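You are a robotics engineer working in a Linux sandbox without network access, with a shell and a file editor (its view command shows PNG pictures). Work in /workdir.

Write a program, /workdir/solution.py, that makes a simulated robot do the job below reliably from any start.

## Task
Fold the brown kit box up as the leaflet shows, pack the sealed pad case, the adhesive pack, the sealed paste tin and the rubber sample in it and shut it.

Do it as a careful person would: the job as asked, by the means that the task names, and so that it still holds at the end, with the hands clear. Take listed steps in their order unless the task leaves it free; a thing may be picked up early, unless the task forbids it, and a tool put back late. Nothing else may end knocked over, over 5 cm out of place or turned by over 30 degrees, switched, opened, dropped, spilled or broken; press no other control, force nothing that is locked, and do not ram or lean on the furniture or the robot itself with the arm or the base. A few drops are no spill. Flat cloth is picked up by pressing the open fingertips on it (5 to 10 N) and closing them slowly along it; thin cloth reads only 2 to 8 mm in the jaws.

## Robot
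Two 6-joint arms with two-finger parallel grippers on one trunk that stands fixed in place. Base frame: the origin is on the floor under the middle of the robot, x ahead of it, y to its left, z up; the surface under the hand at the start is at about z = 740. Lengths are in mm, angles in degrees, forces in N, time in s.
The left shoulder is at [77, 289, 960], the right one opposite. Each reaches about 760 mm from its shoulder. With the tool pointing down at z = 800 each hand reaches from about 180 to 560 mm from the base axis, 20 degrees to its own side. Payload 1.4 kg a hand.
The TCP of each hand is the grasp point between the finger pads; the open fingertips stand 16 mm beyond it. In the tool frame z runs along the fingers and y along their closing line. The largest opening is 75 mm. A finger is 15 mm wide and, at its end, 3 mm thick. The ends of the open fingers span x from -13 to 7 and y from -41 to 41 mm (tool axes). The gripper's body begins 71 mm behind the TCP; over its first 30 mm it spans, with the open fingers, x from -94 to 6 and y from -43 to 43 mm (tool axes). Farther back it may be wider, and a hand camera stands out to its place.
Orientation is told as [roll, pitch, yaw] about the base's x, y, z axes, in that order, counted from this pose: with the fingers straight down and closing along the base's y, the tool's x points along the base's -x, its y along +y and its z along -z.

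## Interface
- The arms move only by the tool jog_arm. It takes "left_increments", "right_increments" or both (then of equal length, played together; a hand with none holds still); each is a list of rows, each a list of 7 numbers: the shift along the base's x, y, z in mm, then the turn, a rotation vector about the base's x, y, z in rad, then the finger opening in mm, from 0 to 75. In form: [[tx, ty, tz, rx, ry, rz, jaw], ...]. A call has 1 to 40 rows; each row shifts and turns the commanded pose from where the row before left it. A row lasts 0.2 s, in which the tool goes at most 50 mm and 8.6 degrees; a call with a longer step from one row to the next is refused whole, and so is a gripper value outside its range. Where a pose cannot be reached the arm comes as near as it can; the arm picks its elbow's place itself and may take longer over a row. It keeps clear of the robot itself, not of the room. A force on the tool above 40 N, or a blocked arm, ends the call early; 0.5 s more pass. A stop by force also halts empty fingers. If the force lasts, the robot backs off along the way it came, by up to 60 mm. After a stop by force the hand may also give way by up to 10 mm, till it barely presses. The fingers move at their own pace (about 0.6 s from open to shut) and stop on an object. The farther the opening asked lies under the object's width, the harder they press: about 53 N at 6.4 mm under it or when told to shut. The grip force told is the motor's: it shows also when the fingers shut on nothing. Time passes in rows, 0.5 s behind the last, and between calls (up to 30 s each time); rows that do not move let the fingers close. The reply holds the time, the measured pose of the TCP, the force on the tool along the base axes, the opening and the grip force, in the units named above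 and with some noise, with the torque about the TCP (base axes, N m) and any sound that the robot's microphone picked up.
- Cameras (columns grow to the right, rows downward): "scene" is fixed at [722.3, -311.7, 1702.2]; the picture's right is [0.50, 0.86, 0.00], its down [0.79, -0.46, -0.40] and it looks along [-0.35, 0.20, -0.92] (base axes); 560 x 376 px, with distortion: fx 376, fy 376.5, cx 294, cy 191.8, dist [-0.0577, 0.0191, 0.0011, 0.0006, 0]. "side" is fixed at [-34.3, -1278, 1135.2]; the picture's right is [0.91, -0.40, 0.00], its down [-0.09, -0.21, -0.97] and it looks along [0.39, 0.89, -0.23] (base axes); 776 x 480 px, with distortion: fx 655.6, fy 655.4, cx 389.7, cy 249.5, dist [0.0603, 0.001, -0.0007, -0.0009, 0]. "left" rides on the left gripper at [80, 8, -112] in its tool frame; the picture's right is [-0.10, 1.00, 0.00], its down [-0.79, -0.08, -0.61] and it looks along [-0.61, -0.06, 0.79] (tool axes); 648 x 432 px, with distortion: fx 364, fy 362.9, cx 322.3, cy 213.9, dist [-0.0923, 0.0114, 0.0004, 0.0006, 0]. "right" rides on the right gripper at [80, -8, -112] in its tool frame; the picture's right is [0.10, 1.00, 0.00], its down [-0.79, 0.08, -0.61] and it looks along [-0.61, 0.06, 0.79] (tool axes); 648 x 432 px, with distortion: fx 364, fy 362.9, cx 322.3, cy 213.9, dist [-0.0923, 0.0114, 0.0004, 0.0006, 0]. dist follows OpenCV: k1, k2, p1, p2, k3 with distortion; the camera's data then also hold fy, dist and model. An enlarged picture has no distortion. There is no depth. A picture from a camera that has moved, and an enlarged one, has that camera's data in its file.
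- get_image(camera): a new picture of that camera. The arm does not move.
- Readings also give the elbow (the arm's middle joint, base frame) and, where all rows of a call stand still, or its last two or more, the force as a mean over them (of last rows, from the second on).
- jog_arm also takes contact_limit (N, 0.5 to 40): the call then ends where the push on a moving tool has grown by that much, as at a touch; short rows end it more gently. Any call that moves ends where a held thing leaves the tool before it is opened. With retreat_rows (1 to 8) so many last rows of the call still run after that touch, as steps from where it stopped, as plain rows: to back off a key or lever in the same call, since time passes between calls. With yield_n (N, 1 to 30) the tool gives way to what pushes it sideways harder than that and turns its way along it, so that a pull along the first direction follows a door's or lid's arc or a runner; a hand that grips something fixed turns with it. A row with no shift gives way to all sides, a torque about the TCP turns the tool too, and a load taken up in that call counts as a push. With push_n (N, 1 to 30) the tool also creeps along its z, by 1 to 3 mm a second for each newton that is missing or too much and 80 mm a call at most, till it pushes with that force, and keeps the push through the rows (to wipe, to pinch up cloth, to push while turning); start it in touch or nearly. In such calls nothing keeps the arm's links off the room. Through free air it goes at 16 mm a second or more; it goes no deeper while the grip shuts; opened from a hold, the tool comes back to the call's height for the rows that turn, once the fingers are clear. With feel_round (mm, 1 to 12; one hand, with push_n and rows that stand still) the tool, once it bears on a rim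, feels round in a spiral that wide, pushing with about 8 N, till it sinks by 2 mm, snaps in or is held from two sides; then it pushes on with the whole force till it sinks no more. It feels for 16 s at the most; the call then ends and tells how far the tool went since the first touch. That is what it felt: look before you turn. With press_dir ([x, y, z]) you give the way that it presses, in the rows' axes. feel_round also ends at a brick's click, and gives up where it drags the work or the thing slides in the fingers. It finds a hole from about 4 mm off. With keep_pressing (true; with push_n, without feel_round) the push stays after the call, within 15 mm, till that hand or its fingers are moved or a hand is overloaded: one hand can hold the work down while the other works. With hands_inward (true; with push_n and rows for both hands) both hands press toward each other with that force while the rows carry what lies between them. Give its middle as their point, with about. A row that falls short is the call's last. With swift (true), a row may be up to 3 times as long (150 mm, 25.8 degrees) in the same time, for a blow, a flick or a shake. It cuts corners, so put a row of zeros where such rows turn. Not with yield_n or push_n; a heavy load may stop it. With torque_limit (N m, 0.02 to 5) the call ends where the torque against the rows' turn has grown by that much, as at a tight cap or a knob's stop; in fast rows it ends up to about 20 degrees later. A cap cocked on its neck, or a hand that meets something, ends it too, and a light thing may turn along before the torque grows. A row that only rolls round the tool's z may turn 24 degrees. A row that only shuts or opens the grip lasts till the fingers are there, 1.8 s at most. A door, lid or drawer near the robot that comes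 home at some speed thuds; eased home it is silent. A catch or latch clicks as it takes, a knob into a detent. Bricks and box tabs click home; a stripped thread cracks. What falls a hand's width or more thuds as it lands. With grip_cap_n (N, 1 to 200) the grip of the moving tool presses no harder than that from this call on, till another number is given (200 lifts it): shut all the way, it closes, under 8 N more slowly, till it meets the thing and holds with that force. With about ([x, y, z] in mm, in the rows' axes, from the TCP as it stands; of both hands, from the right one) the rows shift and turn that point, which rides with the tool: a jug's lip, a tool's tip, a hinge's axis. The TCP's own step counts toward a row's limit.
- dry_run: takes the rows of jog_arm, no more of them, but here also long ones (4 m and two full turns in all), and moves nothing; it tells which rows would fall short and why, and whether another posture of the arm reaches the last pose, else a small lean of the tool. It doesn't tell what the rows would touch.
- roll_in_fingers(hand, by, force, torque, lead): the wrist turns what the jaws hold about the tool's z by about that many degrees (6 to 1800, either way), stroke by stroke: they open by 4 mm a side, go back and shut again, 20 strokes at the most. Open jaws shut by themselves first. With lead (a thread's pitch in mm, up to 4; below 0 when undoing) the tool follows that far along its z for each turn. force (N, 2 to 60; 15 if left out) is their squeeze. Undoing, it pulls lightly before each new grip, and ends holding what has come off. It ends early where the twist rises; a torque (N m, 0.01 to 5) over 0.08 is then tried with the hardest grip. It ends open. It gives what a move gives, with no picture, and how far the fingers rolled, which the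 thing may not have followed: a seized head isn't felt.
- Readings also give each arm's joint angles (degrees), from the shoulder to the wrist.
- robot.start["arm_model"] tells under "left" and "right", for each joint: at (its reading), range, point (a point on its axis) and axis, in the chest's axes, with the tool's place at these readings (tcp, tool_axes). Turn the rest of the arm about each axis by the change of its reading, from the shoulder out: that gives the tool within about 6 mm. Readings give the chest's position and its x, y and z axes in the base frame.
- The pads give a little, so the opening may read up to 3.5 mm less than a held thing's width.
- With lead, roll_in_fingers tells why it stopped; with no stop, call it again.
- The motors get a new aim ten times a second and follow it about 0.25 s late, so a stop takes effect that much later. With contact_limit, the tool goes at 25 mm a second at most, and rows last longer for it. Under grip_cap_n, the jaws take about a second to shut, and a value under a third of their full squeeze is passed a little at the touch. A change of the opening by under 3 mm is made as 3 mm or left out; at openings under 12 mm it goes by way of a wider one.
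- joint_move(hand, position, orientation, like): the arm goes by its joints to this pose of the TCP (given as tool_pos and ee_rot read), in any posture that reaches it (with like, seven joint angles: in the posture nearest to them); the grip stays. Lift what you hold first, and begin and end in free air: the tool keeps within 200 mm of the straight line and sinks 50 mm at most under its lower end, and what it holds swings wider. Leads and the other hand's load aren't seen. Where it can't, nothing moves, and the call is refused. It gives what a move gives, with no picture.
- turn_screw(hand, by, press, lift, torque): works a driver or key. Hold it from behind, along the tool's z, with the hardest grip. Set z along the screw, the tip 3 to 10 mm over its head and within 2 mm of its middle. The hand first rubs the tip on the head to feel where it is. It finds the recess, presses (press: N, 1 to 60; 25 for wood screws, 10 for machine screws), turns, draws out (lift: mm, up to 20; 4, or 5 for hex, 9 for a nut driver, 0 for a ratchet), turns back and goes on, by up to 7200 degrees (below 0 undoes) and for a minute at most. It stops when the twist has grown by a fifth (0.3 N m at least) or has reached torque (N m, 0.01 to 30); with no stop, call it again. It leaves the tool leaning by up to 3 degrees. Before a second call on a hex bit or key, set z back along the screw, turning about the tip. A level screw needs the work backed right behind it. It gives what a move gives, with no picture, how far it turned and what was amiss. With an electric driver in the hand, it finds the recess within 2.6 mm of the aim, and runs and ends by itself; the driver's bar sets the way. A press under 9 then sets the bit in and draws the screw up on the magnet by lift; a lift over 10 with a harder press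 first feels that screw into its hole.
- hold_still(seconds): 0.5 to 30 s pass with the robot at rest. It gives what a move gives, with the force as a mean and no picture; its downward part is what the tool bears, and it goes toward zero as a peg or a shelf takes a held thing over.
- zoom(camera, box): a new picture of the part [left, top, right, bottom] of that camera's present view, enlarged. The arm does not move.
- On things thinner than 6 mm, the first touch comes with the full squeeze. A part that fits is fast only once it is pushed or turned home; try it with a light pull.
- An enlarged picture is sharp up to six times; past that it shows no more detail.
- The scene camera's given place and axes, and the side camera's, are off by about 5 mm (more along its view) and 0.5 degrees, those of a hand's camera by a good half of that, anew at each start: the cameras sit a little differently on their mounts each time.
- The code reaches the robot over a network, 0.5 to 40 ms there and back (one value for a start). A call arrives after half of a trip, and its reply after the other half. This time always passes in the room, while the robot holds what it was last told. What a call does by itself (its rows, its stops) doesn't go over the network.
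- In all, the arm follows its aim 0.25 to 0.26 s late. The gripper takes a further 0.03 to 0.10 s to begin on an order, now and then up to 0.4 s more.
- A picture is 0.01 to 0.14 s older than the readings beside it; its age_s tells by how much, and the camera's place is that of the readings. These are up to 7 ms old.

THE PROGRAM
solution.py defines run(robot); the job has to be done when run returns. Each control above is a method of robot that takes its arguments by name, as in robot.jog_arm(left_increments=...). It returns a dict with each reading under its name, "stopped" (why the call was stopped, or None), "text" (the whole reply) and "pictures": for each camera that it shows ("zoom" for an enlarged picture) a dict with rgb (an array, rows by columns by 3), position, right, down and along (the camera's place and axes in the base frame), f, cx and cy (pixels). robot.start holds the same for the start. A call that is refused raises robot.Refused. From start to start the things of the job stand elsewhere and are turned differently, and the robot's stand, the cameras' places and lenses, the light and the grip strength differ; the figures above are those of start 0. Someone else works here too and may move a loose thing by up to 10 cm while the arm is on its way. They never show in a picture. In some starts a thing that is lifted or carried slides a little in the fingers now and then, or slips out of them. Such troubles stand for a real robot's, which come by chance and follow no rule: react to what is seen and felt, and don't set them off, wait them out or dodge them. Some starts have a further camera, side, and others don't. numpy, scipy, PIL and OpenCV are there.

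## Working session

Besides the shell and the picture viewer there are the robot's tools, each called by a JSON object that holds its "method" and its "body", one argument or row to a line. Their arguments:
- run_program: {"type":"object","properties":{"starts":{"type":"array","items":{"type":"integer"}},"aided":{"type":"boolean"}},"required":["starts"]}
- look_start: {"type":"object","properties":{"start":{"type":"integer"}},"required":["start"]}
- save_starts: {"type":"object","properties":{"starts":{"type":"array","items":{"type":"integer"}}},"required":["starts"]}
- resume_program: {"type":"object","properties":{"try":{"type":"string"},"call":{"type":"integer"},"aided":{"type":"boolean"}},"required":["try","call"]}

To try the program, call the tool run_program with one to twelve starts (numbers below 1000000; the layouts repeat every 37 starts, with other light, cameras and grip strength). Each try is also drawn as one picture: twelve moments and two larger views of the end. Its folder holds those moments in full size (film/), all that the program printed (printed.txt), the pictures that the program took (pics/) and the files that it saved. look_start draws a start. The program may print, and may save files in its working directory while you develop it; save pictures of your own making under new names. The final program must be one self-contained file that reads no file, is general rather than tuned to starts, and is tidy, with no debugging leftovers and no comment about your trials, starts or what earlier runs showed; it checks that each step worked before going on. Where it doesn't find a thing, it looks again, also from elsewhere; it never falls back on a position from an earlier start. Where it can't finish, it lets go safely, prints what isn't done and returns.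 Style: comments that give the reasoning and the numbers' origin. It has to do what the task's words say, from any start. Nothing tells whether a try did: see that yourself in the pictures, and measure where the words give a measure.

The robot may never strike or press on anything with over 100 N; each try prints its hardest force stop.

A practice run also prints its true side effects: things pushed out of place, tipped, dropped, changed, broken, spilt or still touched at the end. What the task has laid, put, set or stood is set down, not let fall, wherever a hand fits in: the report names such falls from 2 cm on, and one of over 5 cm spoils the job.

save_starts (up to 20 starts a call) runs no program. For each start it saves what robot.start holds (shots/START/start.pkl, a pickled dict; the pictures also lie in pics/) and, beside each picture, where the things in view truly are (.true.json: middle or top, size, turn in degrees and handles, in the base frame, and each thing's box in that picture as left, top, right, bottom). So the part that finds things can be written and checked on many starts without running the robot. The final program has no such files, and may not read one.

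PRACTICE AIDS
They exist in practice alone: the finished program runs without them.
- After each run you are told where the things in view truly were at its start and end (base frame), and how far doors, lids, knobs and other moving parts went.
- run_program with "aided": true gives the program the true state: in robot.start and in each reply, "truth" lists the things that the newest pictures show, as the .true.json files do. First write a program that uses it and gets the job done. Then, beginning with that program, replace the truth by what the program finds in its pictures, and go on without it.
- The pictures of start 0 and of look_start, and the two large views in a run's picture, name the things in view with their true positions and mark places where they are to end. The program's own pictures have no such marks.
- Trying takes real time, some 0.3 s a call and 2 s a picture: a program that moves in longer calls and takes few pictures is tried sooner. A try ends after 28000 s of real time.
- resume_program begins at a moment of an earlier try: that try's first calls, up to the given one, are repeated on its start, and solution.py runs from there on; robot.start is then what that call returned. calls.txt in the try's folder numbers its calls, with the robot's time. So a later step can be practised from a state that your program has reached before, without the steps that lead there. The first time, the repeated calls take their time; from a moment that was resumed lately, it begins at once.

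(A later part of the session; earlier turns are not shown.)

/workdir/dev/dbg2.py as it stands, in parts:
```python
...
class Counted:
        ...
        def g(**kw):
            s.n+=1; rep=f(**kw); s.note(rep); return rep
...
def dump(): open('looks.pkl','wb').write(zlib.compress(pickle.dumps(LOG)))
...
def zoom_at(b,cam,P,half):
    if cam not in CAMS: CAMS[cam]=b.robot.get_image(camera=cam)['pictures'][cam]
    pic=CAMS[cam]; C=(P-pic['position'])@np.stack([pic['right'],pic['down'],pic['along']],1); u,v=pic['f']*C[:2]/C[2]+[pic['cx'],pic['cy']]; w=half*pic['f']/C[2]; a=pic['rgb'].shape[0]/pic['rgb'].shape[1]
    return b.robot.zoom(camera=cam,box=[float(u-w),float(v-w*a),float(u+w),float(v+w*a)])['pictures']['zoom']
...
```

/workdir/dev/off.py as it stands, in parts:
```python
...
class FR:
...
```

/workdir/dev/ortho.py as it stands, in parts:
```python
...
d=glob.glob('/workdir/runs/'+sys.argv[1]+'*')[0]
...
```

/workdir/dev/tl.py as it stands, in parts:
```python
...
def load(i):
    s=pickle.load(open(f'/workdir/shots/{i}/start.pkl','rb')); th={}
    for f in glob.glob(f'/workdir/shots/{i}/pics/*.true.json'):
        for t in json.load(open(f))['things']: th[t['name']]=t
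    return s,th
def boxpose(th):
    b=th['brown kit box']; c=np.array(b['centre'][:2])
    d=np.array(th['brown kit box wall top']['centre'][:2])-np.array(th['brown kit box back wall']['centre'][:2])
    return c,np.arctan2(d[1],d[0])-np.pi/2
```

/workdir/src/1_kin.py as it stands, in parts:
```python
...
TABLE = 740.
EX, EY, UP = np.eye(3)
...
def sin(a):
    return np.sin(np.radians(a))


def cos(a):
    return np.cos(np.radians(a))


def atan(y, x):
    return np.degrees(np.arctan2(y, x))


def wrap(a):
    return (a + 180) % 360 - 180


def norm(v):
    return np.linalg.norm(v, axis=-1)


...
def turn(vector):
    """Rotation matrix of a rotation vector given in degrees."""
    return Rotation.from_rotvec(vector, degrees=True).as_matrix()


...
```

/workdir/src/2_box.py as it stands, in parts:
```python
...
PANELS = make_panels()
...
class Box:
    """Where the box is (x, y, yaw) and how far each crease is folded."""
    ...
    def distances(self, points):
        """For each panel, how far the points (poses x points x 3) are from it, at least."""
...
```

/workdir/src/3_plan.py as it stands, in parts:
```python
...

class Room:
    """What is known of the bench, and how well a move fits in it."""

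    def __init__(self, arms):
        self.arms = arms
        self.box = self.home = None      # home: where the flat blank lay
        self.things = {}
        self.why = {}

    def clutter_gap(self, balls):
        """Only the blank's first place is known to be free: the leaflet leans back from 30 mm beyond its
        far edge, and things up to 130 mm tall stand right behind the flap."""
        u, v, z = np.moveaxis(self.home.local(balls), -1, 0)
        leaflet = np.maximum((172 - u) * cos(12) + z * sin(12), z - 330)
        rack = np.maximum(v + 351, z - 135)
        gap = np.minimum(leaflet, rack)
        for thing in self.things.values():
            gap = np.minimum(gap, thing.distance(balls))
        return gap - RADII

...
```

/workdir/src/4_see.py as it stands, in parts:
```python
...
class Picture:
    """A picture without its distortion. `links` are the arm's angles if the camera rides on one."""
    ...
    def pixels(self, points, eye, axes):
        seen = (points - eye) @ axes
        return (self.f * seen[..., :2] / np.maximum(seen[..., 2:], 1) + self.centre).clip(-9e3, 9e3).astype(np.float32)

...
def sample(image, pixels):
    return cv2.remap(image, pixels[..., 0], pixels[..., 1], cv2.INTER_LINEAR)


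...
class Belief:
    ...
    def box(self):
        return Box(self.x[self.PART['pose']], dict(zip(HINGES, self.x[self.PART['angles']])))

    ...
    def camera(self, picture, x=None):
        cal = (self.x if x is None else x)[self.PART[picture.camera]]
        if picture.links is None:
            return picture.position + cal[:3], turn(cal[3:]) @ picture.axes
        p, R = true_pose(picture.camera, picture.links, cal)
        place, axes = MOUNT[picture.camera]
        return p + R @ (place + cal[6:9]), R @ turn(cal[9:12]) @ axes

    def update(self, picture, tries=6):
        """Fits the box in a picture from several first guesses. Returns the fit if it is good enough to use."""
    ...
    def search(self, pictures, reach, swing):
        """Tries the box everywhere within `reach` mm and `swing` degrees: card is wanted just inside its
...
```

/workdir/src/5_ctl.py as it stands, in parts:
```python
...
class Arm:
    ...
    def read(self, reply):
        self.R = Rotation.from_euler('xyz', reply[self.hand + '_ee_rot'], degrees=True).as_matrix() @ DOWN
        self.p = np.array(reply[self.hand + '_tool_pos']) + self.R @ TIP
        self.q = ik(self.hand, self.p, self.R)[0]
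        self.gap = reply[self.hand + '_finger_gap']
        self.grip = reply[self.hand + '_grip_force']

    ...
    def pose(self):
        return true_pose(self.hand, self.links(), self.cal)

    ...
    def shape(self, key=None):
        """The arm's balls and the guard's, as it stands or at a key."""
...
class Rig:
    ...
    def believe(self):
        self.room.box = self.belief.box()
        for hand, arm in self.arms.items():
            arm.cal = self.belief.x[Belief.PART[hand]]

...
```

View /workdir/start0/pics/000_scene.png

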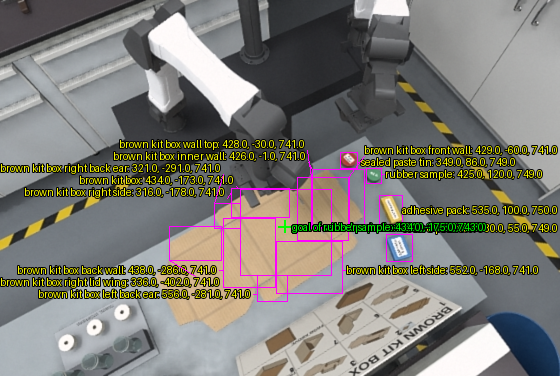

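```bash
cd /workdir; ls pics runs/048*/ runs/048*/film; cat runs/048*/printed.txt | cut -c1-400; python3 -c "
import json;d=json.load(open('shots/0/pics/'+sorted(f for f in __import__('os').listdir('shots/0/pics') if 'scene.true' in f)[0]));print(json.dumps(d)[:3500])"
```

```text
pics:

runs/048_start16/:
calls.txt
ck_n167.pkl
ck_n185.pkl
ck_n206.pkl
ck_n226.pkl
ck_n242.pkl
film
film.png
looks.pkl
pics
printed.txt
solution.py

runs/048_start16/film:
00_139s.png
01_154s.png
02_162s.png
03_183s.png
04_205s.png
05_217s.png
06_243s.png
07_265s.png
08_298s.png
09_335s.png
10_354s.png
11_366s.png
climb near wing (0, -1, 0, 40) h6.7 r-1 i-6,16 15.4 g55 F29 a41|r-5 i11,33 2.2 g55 F15 a84
  roll r-3 i13,33 1.9 g55 F17 a86|r10 i21,32 1.9 g55 F15 a99|r23 i27,30 1.9 g55 F14 a112|r39 i17,26 1.9 g56 F8 a129
   set nw=75 far=18 fw=7 [-12.6   1.2   0.1] t231
CK n167 167
flatten near wing (0, -1, 0, 40) I52 81:r2 i45,1 59.8 g0 F24 a80|80:r22 i47,1 72.0 g0 F17 a79|100:r41 i47,1 61.1 g0 F14 a75|114:r42 i47,1 51.2 g0 F15 a75|128:r41 i46,1 40.0 g0 F14 a75|142:r41 i46,1 33.9 g0 F14 a75|156:r42 i46,0 25.0 g0 F15 a75|170:r42 i45,0 13.8 g0 F15 a75 r42 i45,0 13.8 g0 F16 a75
   set nw=40 far=18 fw=7 [-9.2  2.9  1.5] t274
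CK n185 185
climb far (0, -1, 0, 28) h13.9 r-3 i0,31 2.2 g55 F18 a86|r-2 i2,33 2.2 g55 F3 a87
  roll r-0 i3,33 2.2 g55 F3 a89|r9 i9,33 2.2 g55 F2 a99|r18 i14,32 2.2 g55 F2 a108|r27 i19,30 2.2 g55 F1 a117
   set nw=40 far=67 fw=7 [ 4.9 -1.2  1.1] t304
CK n206 206
flatten far (0, -1, 0, 28) I49 75:r0 i48,-0 63.7 g0 F11 a60|80:r14 i49,1 70.1 g0 F10 a64|100:r28 i50,1 59.8 g0 F7 a86|108:r28 i49,1 52.2 g0 F7 a92|117:r28 i48,1 45.1 g0 F5 a98|125:r28 i47,1 41.6 g0 F6 a101|134:r28 i47,1 38.4 g0 F5 a104|142:r29 i47,1 34.9 g0 F5 a108 r29 i47,1 34.9 g0 F5 a108
   set nw=40 far=67 fw=7 [-13.8  -2.8   2. ] t342
CK n226 226
climb far wing (0, 1, 0, 34) h3.3 r1 i-27,1 0.0 g43 F7 a1|r2 i-18,1 0.0 g43 F0 a2
   set nw=40 far=67 fw=6 [-17.2  11.7  -7.6] t364
CK n242 242
{"time_s": 0.0, "things": [{"name": "brown kit box", "centre": [434.0, -173.0, 741.0], "size": [183.0, 173.0, 3.0], "yaw": -178.0, "tilt": 0, "foot_top_z": [740.0, 743.0], "box": [240, 189, 331, 275]}, {"name": "sealed pad case", "centre": [630.0, 55.0, 749.0], "size": [62.0, 46.0, 18.0], "yaw": 165.0, "tilt": 0, "foot_top_z": [740.0, 758.0], "box": [386, 234, 412, 261]}, {"name": "brown kit box inside", "top": [434.0, -175.0, 743.0], "size": [156.0, 136.0], "yaw": -178.0}, {"name": "adhesive pack", "centre": [535.0, 100.0, 750.0], "size": [75.0, 32.0, 20.0], "yaw": -12.0, "tilt": 0, "foot_top_z": [740.0, 760.0], "box": [379, 195, 402, 225]}, {"name": "sealed paste tin", "centre": [349.0, 86.0, 749.0], "size": [46.0, 46.0, 19.0], "yaw": -170.0, "tilt": 0, "foot_top_z": [740.0, 759.0], "box": [340, 152, 357, 168]}, {"name": "rubber sample", "centre": [425.0, 120.0, 749.0], "size": [40.0, 40.0, 18.0], "yaw": 32.0, "tilt": 0, "foot_top_z": [740.0, 758.0], "box": [366, 168, 381, 183]}, {"name": "brown kit box right side", "centre":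 [316.0, -178.0, 741.0], "moves": "turns", "axis": [-0.04, 1.0, 0.0], "pivot": [342.0, -177.0, 741.0], "now": 0.0, "shut_open": [90.0, 0.0], "box": [231, 188, 289, 217]}, {"name": "brown kit box right back ear", "centre": [321.0, -291.0, 741.0], "handles": [[326.0, -313.0, 741.0]], "moves": "turns", "axis": [-1.0, -0.04, 0.0], "pivot": [319.0, -261.0, 741.0], "now": 0.0, "shut_open": [90.0, 0.0], "box": [214, 203, 240, 228]}, {"name": "brown kit box right front ear", "centre": [311.0, -66.0, 741.0], "handles": [[314.0, -43.0, 741.0]], "moves": "turns", "axis": [1.0, 0.04, 0.0], "pivot": [311.0, -95.0, 741.0], "now": -0.0, "shut_open": [90.0, 0.0]}, {"name": "brown kit box back wall", "centre": [438.0, -286.0, 741.0], "moves": "turns", "axis": [-1.0, -0.04, 0.0], "pivot": [437.0, -260.0, 741.0], "now": -0.0, "shut_open": [90.0, 0.0], "box": [223, 218, 275, 287]}, {"name": "brown kit box inner wall", "centre": [426.0, -1.0, 741.0], "handles": [[425.0, 17.0, 741.0]], "moves": "turns", "axis": [1.0, 0.04, 0.0], "pivot": [427.0, -27.0, 741.0], "now": -0.0, "shut_open": [90.0, 0.0], "box": [312, 169, 364, 227]}, {"name": "brown kit box front wall", "centre": [429.0, -60.0, 741.0], "moves": "turns", "axis": [1.0, 0.04, 0.0], "pivot": [430.0, -87.0, 741.0], "now": -0.0, "shut_open": [90.0, 0.0], "box": [297, 177, 348, 240]}, {"name": "brown kit box wall top", "centre": [428.0, -30.0, 741.0], "moves": "turns", "axis": [1.0, 0.04, 0.0], "pivot": [428.0, -34.0, 741.0], "now": -0.0, "shut_open": [90.0, 0.0], "box": [311, 177, 349, 228]}, {"name": "brown kit box left side", "centre": [552.0, -168.0, 741.0], "moves": "turns", "axis": [0.04, -1.0, 0.0], "pivot": [525.0, -169.0, 741.0], "now": 0.0, "shut_open": [90.0, 0.0], "box": [276, 241, 342, 293]}, {"name": "brown kit box right lid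 wing", "centre": [336.0, -402.0, 741.0], "handles": [[320.0, -415.0, 741.0]], "moves": "turns", "axis": [-0.04, 1.0, 0.0], "pivot": [356.0, -398.0, 741.0], "now": 0.0, "shut_open": [90.0, 0.0], "box": [169, 226, 221, 260]}, {"name": "brown kit box left back ear", "centre": [556.0, -281.0, 741.0], "handles": [[547.0, -304.0, 741.0]], "moves": "turns", "axis": [-1.0, -0.04, 0.0], "pivot": [556.0, -251.0, 741.0], "now": 0.0, "shut_open": [90.0, 0.0], "box": [257, 275, 287, 301]}]}
```

```bash
cd /workdir; cat dev/tl.py dev/ortho.py dev/mont.py; cat > /tmp/lay.py <<'E'
exec(open('/workdir/dev/off.py').read())
ims=[]
for i in range(37):
    s,th=load(i); c,y=boxpose(th); B=Box([*c,wrap(np.degrees(y))])
    P=Picture('scene',s['pictures']['scene'])
    v,u=np.meshgrid(np.arange(460,-560,-3.2),np.arange(330,-300,-3.2))
    pts=B.origin+np.stack([u,v,0*u],-1)@B.axes.T
    px=P.pixels(pts,P.position,P.axes)
    im=cv2.remap((np.exp(P.logs)-12).clip(0,255).astype(np.uint8)[...,::-1].copy(),px[...,0],px[...,1],cv2.INTER_LINEAR)
    f=lambda uu,vv:(int((460-vv)/3.2),int((330-uu)/3.2))
    for p in PANELS.values(): cv2.polylines(im,[np.array([f(*q) for q in p.outline])],True,(0,0,255),1)
    cv2.putText(im,'%d %.0f %.0f %.0f'%(i,*B.pose),(2,14),0,.5,(0,255,255),2)
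    ims.append(im)
ims+=[ims[0]*0]*3
for k in range(2):
    cv2.imwrite('/tmp/o%d.png'%k,np.vstack([np.hstack(ims[20*k+5*r:20*k+5*r+5]) for r in range(4)]))
E
python3 /tmp/lay.py
```

```text
import pickle,json,glob,numpy as np,cv2,sys
sys.path.insert(0,'/workdir/dev')
def load(i):
    s=pickle.load(open(f'/workdir/shots/{i}/start.pkl','rb')); th={}
    for f in glob.glob(f'/workdir/shots/{i}/pics/*.true.json'):
        for t in json.load(open(f))['things']: th[t['name']]=t
    return s,th
def boxpose(th):
    b=th['brown kit box']; c=np.array(b['centre'][:2])
    d=np.array(th['brown kit box wall top']['centre'][:2])-np.array(th['brown kit box back wall']['centre'][:2])
    return c,np.arctan2(d[1],d[0])-np.pi/2
import sys,pickle,glob
for f in ('lib0','kin','vis','est','ctl'): exec(open('/workdir/dev/%s.py'%f).read())
d=glob.glob('/workdir/runs/'+sys.argv[1]+'*')[0]
V=pickle.load(open(d+'/views.pkl','rb'))
uu,vv=np.meshgrid(np.arange(350,-300,-1.),np.arange(420,-480,-1.),indexing='ij')
X=np.stack([uu,vv,0*uu],-1).reshape(-1,3); acc=[]
for v in V:
    C=(X-v['fit']['p'])@v['fit']['R']; q=project(v['pic'],C); H_,W_=v['mask'].shape
    ok=(C[:,2]>30)&(q[:,0]>0)&(q[:,0]<W_-1)&(q[:,1]>0)&(q[:,1]<H_-1)&(np.hypot(C[:,0],C[:,1])<1.25*C[:,2])
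    ok[ok]=~v['mask'][q[ok,1].astype(int),q[ok,0].astype(int)]
    im=sample(v['pic']['rgb'],q.reshape(*uu.shape,2)).astype(float); im[~ok.reshape(uu.shape)]=np.nan; acc.append(im)
im=np.nan_to_num(np.nanmedian(acc,0)).astype(np.uint8)
for u in range(-250,350,50): cv2.putText(im,str(u),(0,350-u+4),0,.4,(255,255,0)); cv2.line(im,(35,350-u),(45,350-u),(255,255,0))
cv2.imwrite('/tmp/m.png',im[...,::-1])
import cv2,glob,sys,numpy as np,os
# usage: mont.py pattern cols width [indices]
d=sorted(glob.glob('/workdir/runs/*'))[-1] if not os.environ.get('RUN') else glob.glob('/workdir/runs/'+os.environ['RUN']+'*')[0]
f=sorted(glob.glob(d+'/'+sys.argv[1]),key=lambda x:[int(t) if t.isdigit() else t for t in __import__('re').split(r'(\d+)',x)]); cols=int(sys.argv[2]); w=int(sys.argv[3])
if len(sys.argv)>4: f=eval('f['+sys.argv[4]+']') if ':' in sys.argv[4] else [f[int(i)] for i in sys.argv[4].split(',')]
ims=[]
for x in f:
    a=cv2.imread(x); a=cv2.resize(a,(w,int(w*0.64)),interpolation=cv2.INTER_AREA); cv2.putText(a,os.path.basename(x)[:-4],(3,14),0,0.45,(0,255,255),1); ims.append(a)
while len(ims)%cols: ims.append(ims[0]*0)
cv2.imwrite('/tmp/m.png',np.vstack([np.hstack(ims[i:i+cols]) for i in range(0,len(ims),cols)]))
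print(d,len(f))
```

View /tmp/o0.png

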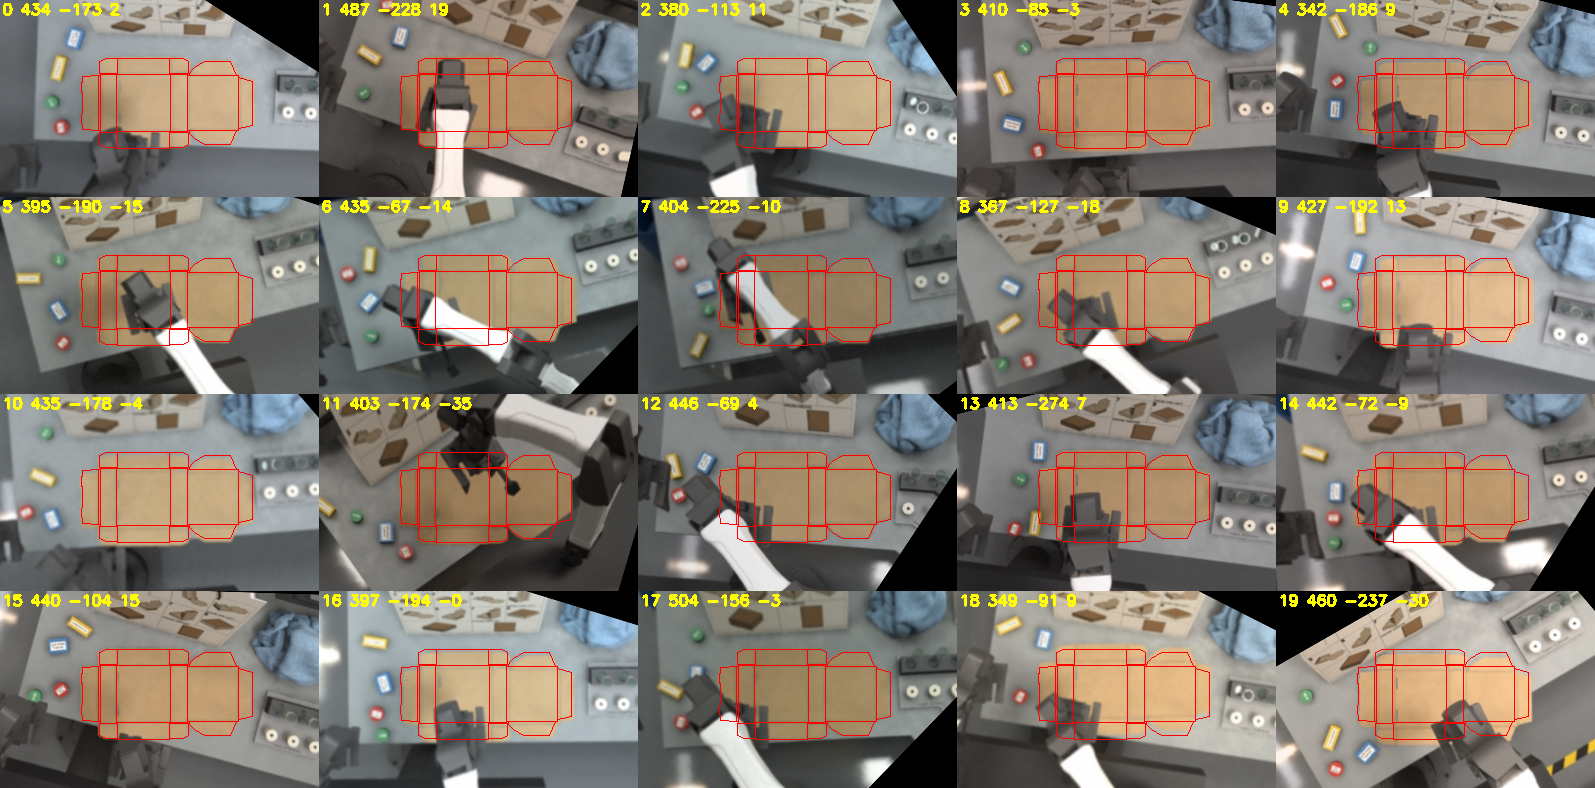

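View /tmp/o1.png

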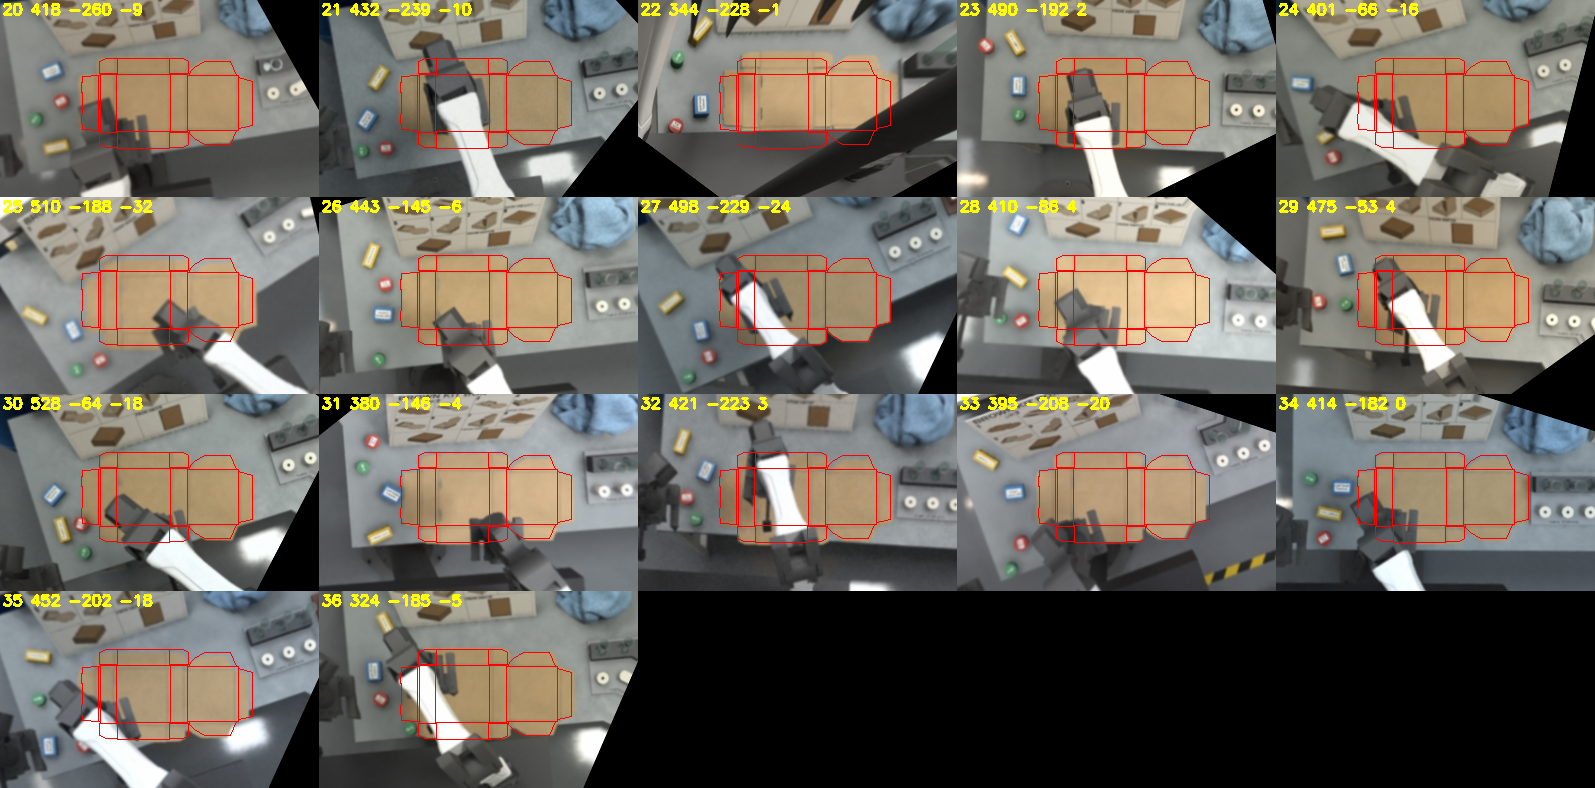

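```bash
cd /workdir; cat > /tmp/lay2.py <<'E'
exec(open('/workdir/dev/off.py').read())
ims=[]
for i in range(37):
    s,th=load(i); c,y=boxpose(th); B=Box([*c,0])
    P=Picture('scene',s['pictures']['scene'])
    v,u=np.meshgrid(np.arange(460,-560,-3.2),np.arange(330,-300,-3.2))
    pts=B.origin+np.stack([u,v,0*u],-1)@B.axes.T
    px=P.pixels(pts,P.position,P.axes)
    im=cv2.remap((np.exp(P.logs)-12).clip(0,255).astype(np.uint8)[...,::-1].copy(),px[...,0],px[...,1],cv2.INTER_LINEAR)
    f=lambda uu,vv:(int((460-vv)/3.2),int((330-uu)/3.2))
    for uu in (-150,200): cv2.line(im,f(uu,460),f(uu,-560),(0,0,255),1)
    cv2.line(im,f(330,-350),f(-300,-350),(0,0,255),1); cv2.line(im,f(330,230),f(-300,230),(0,0,255),1)
    cv2.putText(im,'%d %.0f %.0f'%(i,*c),(2,190),0,.5,(0,255,255),2)
    ims.append(im)
ims+=[ims[0]*0]*3
cv2.imwrite('/tmp/o0.png',np.vstack([np.hstack(ims[5*r:5*r+5]) for r in range(8)]))
E
python3 /tmp/lay2.py
```

```text
(no output)
```

View /tmp/o0.png

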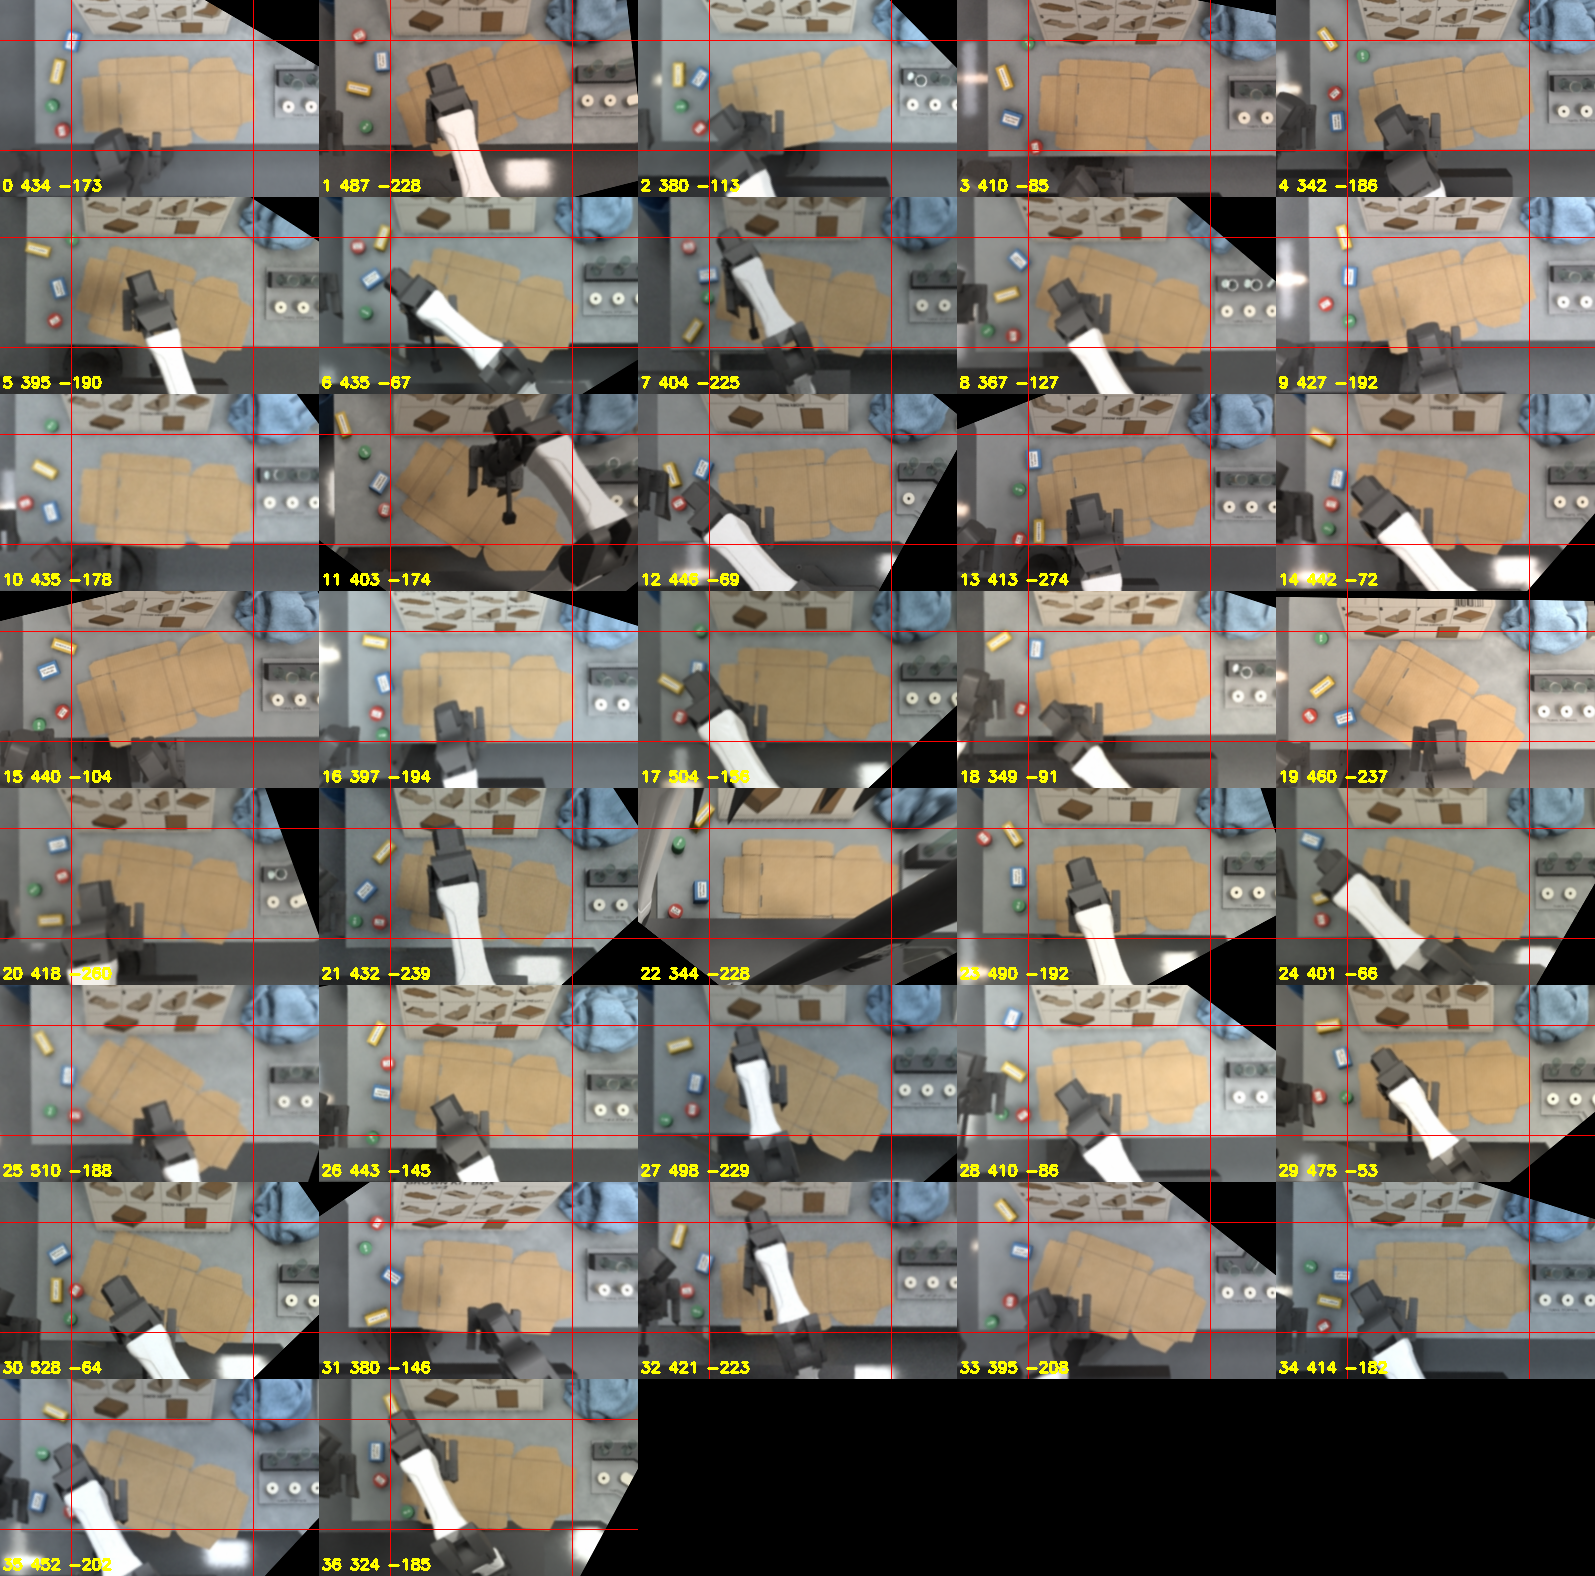

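```bash
cd /workdir
cat > /tmp/col.py <<'E'
exec(open('/workdir/dev/off.py').read())
ims=[];S={}
for i in range(37):
    s,th=load(i)
    for cam in ('scene','left'):
        f=glob.glob(f'shots/{i}/pics/*{cam}.true.json')[0]; rgb=s['pictures'][cam]['rgb']; L=np.log(rgb+12.)
        for t in json.load(open(f))['things']:
            if 'kit box' in t['name'] and t['name']!='brown kit box' or 'box' not in t: continue
            l,tp,r,b=t['box']
            if l<6 or tp<6 or r>rgb.shape[1]-6 or b>rgb.shape[0]-6: continue
            c=L[tp:b+1,l:r+1].reshape(-1,3); ring=L[tp-6:b+7,l-6:r+7]; g=np.median(np.r_[ring[0],ring[-1],ring[:,0],ring[:,-1]],0)
            if t['name']=='brown kit box': continue
            d=c-g; ab=np.c_[d[:,0]-d[:,1],d[:,1]-d[:,2]]; k=norm(ab)>np.percentile(norm(ab),70)
            S.setdefault((t['name'],cam),[]).append([*np.median(ab[k],0),np.median(d[k].mean(1)),g[0]-g[1],g[1]-g[2]])
            if cam=='left' and r-l>25:
                m=max(r-l,b-tp)//2+8; cx,cy=(l+r)//2,(tp+b)//2; ims.append(cv2.resize(cv2.getRectSubPix(rgb,(2*m,2*m),(cx,cy)),(110,110))[...,::-1])
np.set_printoptions(precision=2)
for k,v in sorted(S.items()): print(k,len(v),*[np.percentile(v,p,axis=0) for p in (8,50,92)])
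ims=ims[:48]; ims+=[ims[0]*0]*(-len(ims)%12); cv2.imwrite('/tmp/m.png',np.vstack([np.hstack(ims[i:i+12]) for i in range(0,len(ims),12)]))
E
python3 /tmp/col.py
```

```text
('adhesive pack', 'left') 34 [ 0.17  0.68 -0.94 -0.05 -0.02] [ 0.19  0.71 -0.07 -0.02  0.02] [0.2  0.75 0.05 0.03 0.06]
('adhesive pack', 'scene') 37 [ 0.15  0.47 -0.01 -0.07 -0.02] [ 0.16  0.56  0.03 -0.02  0.02] [0.18 0.64 0.09 0.03 0.05]
('rubber sample', 'left') 28 [-0.39  0.25 -1.01 -0.05 -0.02] [-0.38  0.27 -0.18 -0.02  0.02] [-0.37  0.28 -0.13  0.02  0.05]
('rubber sample', 'scene') 34 [-0.4   0.25 -0.23 -0.07 -0.03] [-0.38  0.27 -0.18 -0.03  0.02] [-0.35  0.29 -0.11  0.02  0.04]
('sealed pad case', 'left') 30 [-0.3  -0.27 -0.25 -0.05 -0.03] [-0.26 -0.25 -0.11 -0.02  0.01] [-0.21 -0.22 -0.03  0.02  0.05]
('sealed pad case', 'scene') 37 [-0.31 -0.28 -0.2  -0.07 -0.02] [-0.25 -0.24 -0.15 -0.02  0.02] [-0.18 -0.19 -0.09  0.03  0.05]
('sealed paste tin', 'left') 27 [ 0.48  0.04 -0.28 -0.06 -0.03] [ 0.66  0.05 -0.12 -0.02  0.01] [0.74 0.07 0.02 0.02 0.06]
('sealed paste tin', 'scene') 37 [ 0.59  0.04 -0.36 -0.07 -0.03] [ 0.7   0.07 -0.32 -0.02  0.03] [ 0.84  0.1  -0.17  0.02  0.05]
```

View /tmp/m.png

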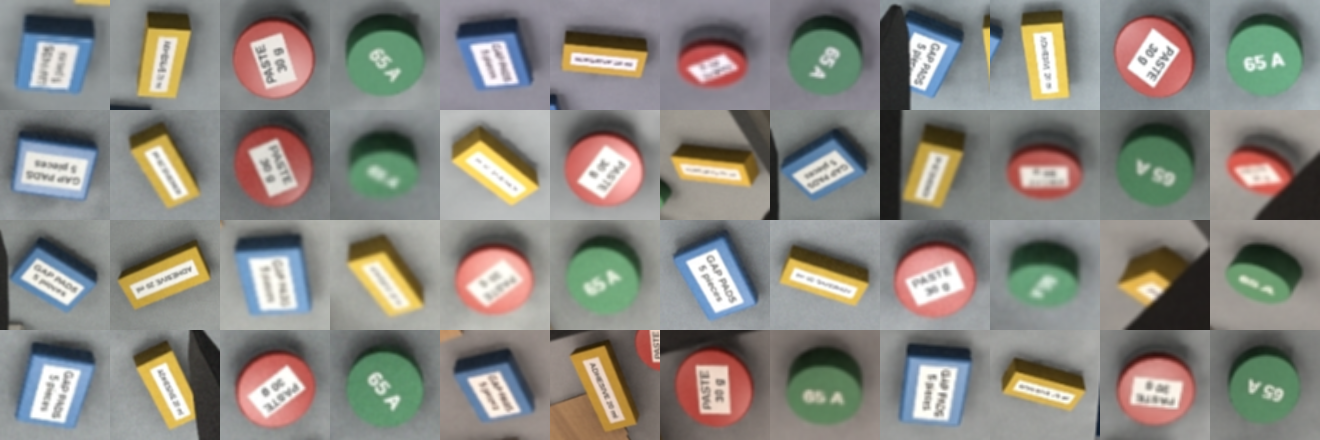

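```bash
cd /workdir; cp -r src old/src_0140; cat > src/4_t_things.py <<'E'


# ---------------------------------------------------------------- seeing the things and the bench

# Sizes as measured in pictures. A hue is the direction of (log R/G, log G/B) from the bench's grey,
# and `tint` about half its length; the card lies at 45 degrees, between the tin and the pack.
Kind = namedtuple('Kind', 'size round hue leeway tint')
KINDS = {'pad case': Kind((62, 46, 18), False, 223, 25, .13), 'adhesive pack': Kind((75, 32, 20), False, 82, 20, .3),
         'paste tin': Kind((46, 46, 19), True, 2, 20, .22), 'rubber sample': Kind((40, 40, 18), True, 145, 25, .19)}
COMPASS = np.stack([cos(np.arange(0, 360, 15)), sin(np.arange(0, 360, 15))], 1)


class Thing:
    def __init__(self, name, pose, foot=TABLE):
        self.name, self.pose, self.size = name, np.array(pose, float), np.array(KINDS[name].size, float)
        self.middle = np.array([*pose[:2], foot + self.size[2] / 2])
        self.axes = turn(pose[2] * UP)

    def corners(self):
        rim = COMPASS if KINDS[self.name].round else [(1, 1), (1, -1), (-1, 1), (-1, -1)]
        return self.middle + np.array([(*xy, z) for xy in rim for z in (-1, 1)]) * self.size / 2 @ self.axes.T

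    def distance(self, points):
        local = (points - self.middle) @ self.axes
        out = np.abs(local) - self.size / 2
        if KINDS[self.name].round:
            out = np.stack([norm(local[..., :2]) - self.size[0] / 2, out[..., 2]], -1)
        return norm(np.maximum(out, 0)) + np.minimum(out.max(-1), 0)


def patches(picture, name):
    """The outlines of the patches that have this thing's colour."""
    kind, colour = KINDS[name], -np.diff(picture.logs)
    grey = (norm(colour) < .15) & (picture.light > np.log(60)) & (picture.free > 0)
    colour = colour - (np.median(colour[grey], 0) if grey.any() else 0)
    like = (np.abs(wrap(atan(colour[..., 1], colour[..., 0]) - kind.hue)) < kind.leeway) & (norm(colour) > kind.tint)
    like = cv2.morphologyEx((like & (picture.free > 0)).astype(np.uint8), cv2.MORPH_CLOSE, np.ones((5, 5)))
    outlines = cv2.findContours(like, cv2.RETR_EXTERNAL, cv2.CHAIN_APPROX_SIMPLE)[0]
    return [outline[:, 0].astype(float) for outline in outlines if cv2.contourArea(outline) > 25]


def on_level(picture, pixel, eye, axes, z):
    ray = axes @ [*((pixel - picture.centre) / picture.f), 1]
    return eye + ray * (z - eye[2]) / min(ray[2], -.05)


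def find_thing(picture, eye, axes, name, foot=TABLE):
    """Fits the thing's shape to each patch by how far both reach in 24 directions. Other things of its
    colour, and the thing itself when it is partly hidden, don't fit."""
    best = 1, None
    for outline in patches(picture, name):
        reach = (outline @ COMPASS.T).max(0) + .5
        middle = on_level(picture, (outline.min(0) + outline.max(0)) / 2, eye, axes, foot + 10)
        pixel_mm = (middle - eye) @ axes[:, 2] / picture.f
        if not 30 < np.ptp(outline, axis=0).max() * pixel_mm < 120 or np.abs(middle[:2] - [430, 0]).max() > 480:
            continue

        def misses(pose):
            seen = (Thing(name, pose, foot).corners() - eye) @ axes
            miss = ((picture.f * seen[:, :2] / seen[:, 2:] + picture.centre) @ COMPASS.T).max(0) - reach
            return miss - np.clip(miss.mean(), -1, 1)    # blur swells or shrinks a patch by a pixel

        for yaw in [0] if KINDS[name].round else [0, 45, 90, 135]:
            fit = least_squares(misses, [*middle[:2], yaw], diff_step=1e-4, max_nfev=15)
            miss = np.sqrt(np.mean(fit.fun ** 2)) / (.8 + 1 / pixel_mm)
            if miss < best[0]:
                best = miss, Thing(name, fit.x, foot)
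    return best[1]


def find_step(views, box, image, xs, ys):
    """The steps in `image` along lines across the bench, as the median over each line, where neither
    card nor arms cover it."""
    points = np.stack(np.broadcast_arrays(xs[:, None], ys, TABLE), -1)
    bare = np.min(list(box.distances(points).values()), 0) > 12
    steps = []
    for picture, eye, axes in views:
        before, behind = (picture.pixels(points + dx * EX, eye, axes) for dx in (-5, 5))
        seen = bare & (np.minimum(sample(picture.free, before), sample(picture.free, behind)) > .99)
        steps.append(np.where(seen, sample(image(picture), behind) - sample(image(picture), before), np.nan))
    steps = [line[~np.isnan(line)] for line in np.concatenate(steps, 1)]
    return np.array([np.median(line) if len(line) > 10 else 0. for line in steps])


def find_bench(views, box):
    """The bench's edge and the leaflet's foot both run across in front of the robot. One that isn't
    seen is taken to lie as near to the blank as it could."""
    x, y = box.pose[:2]
    xs = np.arange(x - 100, x - 240, -2)
    steps = np.abs(find_step(views, box, lambda picture: picture.light, xs, np.arange(y - 330, y + 300, 6)))
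    edge = xs[steps.argmax()] if steps.max() > .06 else x - 110
    xs = np.arange(x + 150, x + 290, 2)
    steps = find_step(views, box, lambda picture: picture.tan, xs, np.arange(y - 130, y + 130, 4))
    back = xs[np.argmax(steps > max(.7 * steps.max(), .04))]
    return Bench(edge, back, y - 350)
E
mv src/4_t_things.py src/4b_things.py; mv src/4_see.py src/4a_see.py
python3 - <<'E'
s=open('/workdir/src/3_plan.py').read()
s=s.replace('''class Room:
    """What is known''','''# The x of the bench's front edge and of the leaflet's foot, and the y beyond which the tube rack stands.
Bench = namedtuple('Bench', 'edge back right')


class Room:
    """What is known''')
s=s.replace("self.box = self.home = None      # home: where the flat blank lay","self.box = self.bench = None")
a=s.index('        """Only the blank'); b=s.index("        gap = np.minimum(leaflet, rack)")
s=s[:a]+'''        """The leaflet leans back from its foot; it is 330 mm tall and ends 580 mm to the left of the
        rack, which is 135 mm tall."""
        x, y, z = np.moveaxis(balls - TABLE * UP, -1, 0)
        leaflet = np.max([(self.bench.back - x) * cos(12) + z * sin(12), z - 330, y - self.bench.right - 580], 0)
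        rack = np.maximum(y - self.bench.right, z - 135)
'''+s[b:]
open('/workdir/src/3_plan.py','w').write(s)
E
cat > /tmp/t.py <<'E'
exec(open('/workdir/dev/off.py').read())
N={'pad case':'sealed pad case','adhesive pack':'adhesive pack','paste tin':'sealed paste tin','rubber sample':'rubber sample'}
out={}
for i in range(37):
    s,th=load(i); b=Rig(FR(s)); t0=time.time()
    pics=[b.picture(c,s['pictures'][c]) for c in ('scene','right')]; b.belief.search(pics,230,56)
    for p in pics: b.belief.update(p)
    b.believe(); V=[(p,*b.belief.camera(p)) for p in pics+[b.picture('left',s['pictures']['left'])]]
    be=find_bench(V[:1],b.room.box); x=b.room.box.pose[0]; r=''
    for n in KINDS:
        T=th.get(N[n])
        if T and list(T['size'])!=list(KINDS[n].size): r+='SIZE%s'%T['size']
        for v in (V[0],V[2]):
            t=find_thing(*v,n)
            r+=' -' if t is None else ' ?' if T is None else ' %.0f'%norm(t.pose[:2]-T['centre'][:2])+('' if KINDS[n].round else '/%.0f'%abs((t.pose[2]-T['yaw']+90)%180-90))
        r+=' |'
    print(i,'%.0f %.0f w%.0f'%(be.edge-x,be.back-x,be.back-be.edge),r); out[i]=(be.edge-x,be.back-x)
pickle.dump(out,open('/workdir/dev/bench.pkl','wb'))
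E
python3 /tmp/t.py
```

```text
0 -132 214 w346  3/2 - | 3/0 24/1 | 2 13 | 4 18 |
1 -136 210 w346  2/1 - | 0/2 30/0 | 4 - | 1 24 |
2 -238 218 w456  7/3 - | 6/2 18/1 | 5 14 | 7 15 |
3 -158 188 w346  5/1 21/4 | 5/1 - | 5 18 | 4 26 |
4 -200 206 w406  13/0 14/0 | 12/0 9/3 | 13 12 | 12 - |
5 -144 202 w346  4/6 - | 4/0 16/3 | 4 - | 2 - |
6 -134 214 w348  11/0 - | 10/0 - | 9 - | 10 15 |
7 -152 194 w346  3/1 - | 3/2 - | 3 25 | 2 - |
8 -168 180 w348  1/0 - | 1/2 5/0 | 1 - | 2 - |
9 -126 222 w348  9/0 - | 8/0 - | 9 11 | 10 8 |
10 -136 212 w348  7/6 - | 8/2 - | 8 24 | 7 62 |
11 -154 196 w350  8/2 - | 11/1 - | 8 - | 10 20 |
12 -146 202 w348  4/1 17/4 | 4/2 - | 4 14 | - 20 |
13 -162 184 w346  8/2 - | 8/0 12/5 | 7 9 | 8 30 |
14 -140 206 w346  8/4 5/1 | 7/3 6/2 | 9 6 | 7 4 |
15 -138 208 w346  3/1 - | 2/1 - | 3 17 | 5 14 |
16 -146 200 w346  5/0 - | 5/1 27/5 | 7 10 | 6 11 |
17 -154 194 w348  - - | 4/3 - | 8 7 | 6 28 |
18 -146 202 w348  9/4 - | 9/1 21/0 | 9 - | - 14 |
19 -160 188 w348  7/0 11/1 | 8/0 15/1 | 9 10 | 7 20 |
20 -166 180 w346  5/2 - | 4/1 20/3 | 4 - | 4 27 |
21 -182 166 w348  4/0 20/2 | 4/0 17/3 | 5 24 | 3 24 |
22 -100 206 w306  15/2 5/3 | - 13/3 | 19 - | 16 8 |
23 -142 208 w350  5/2 41/3 | 5/0 - | 7 - | 5 42 |
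24 -150 196 w346  3/1 - | - 18/4 | 3 - | - 24 |
25 -160 190 w350  14/3 - | 15/1 - | 13 - | 14 - |
26 -192 156 w348  3/6 8/4 | 4/1 23/3 | 4 - | 5 - |
27 -146 200 w346  1/1 - | 2/1 29/2 | 2 - | 1 - |
28 -156 188 w344  8/4 4/3 | 6/1 6/4 | 5 - | 13 - |
29 -174 174 w348  4/1 - | 5/1 - | 5 - | 4 23 |
30 -174 170 w344  5/1 7/2 | 4/2 2/3 | 0 8 | 3 2 |
31 -130 180 w310  4/0 23/3 | 4/1 - | 4 - | 5 22 |
32 -122 228 w350  4/1 13/3 | 5/0 13/3 | 3 6 | 4 10 |
33 -146 202 w348  6/1 - | 7/0 11/2 | 7 4 | 5 3 |
34 -164 184 w348  5/1 13/2 | 5/1 12/2 | 5 13 | 5 7 |
35 -150 196 w346  - 14/3 | 12/2 - | - 20 | 11 7 |
36 -122 224 w346  6/3 14/0 | - 16/0 | 6 14 | 6 16 |
```

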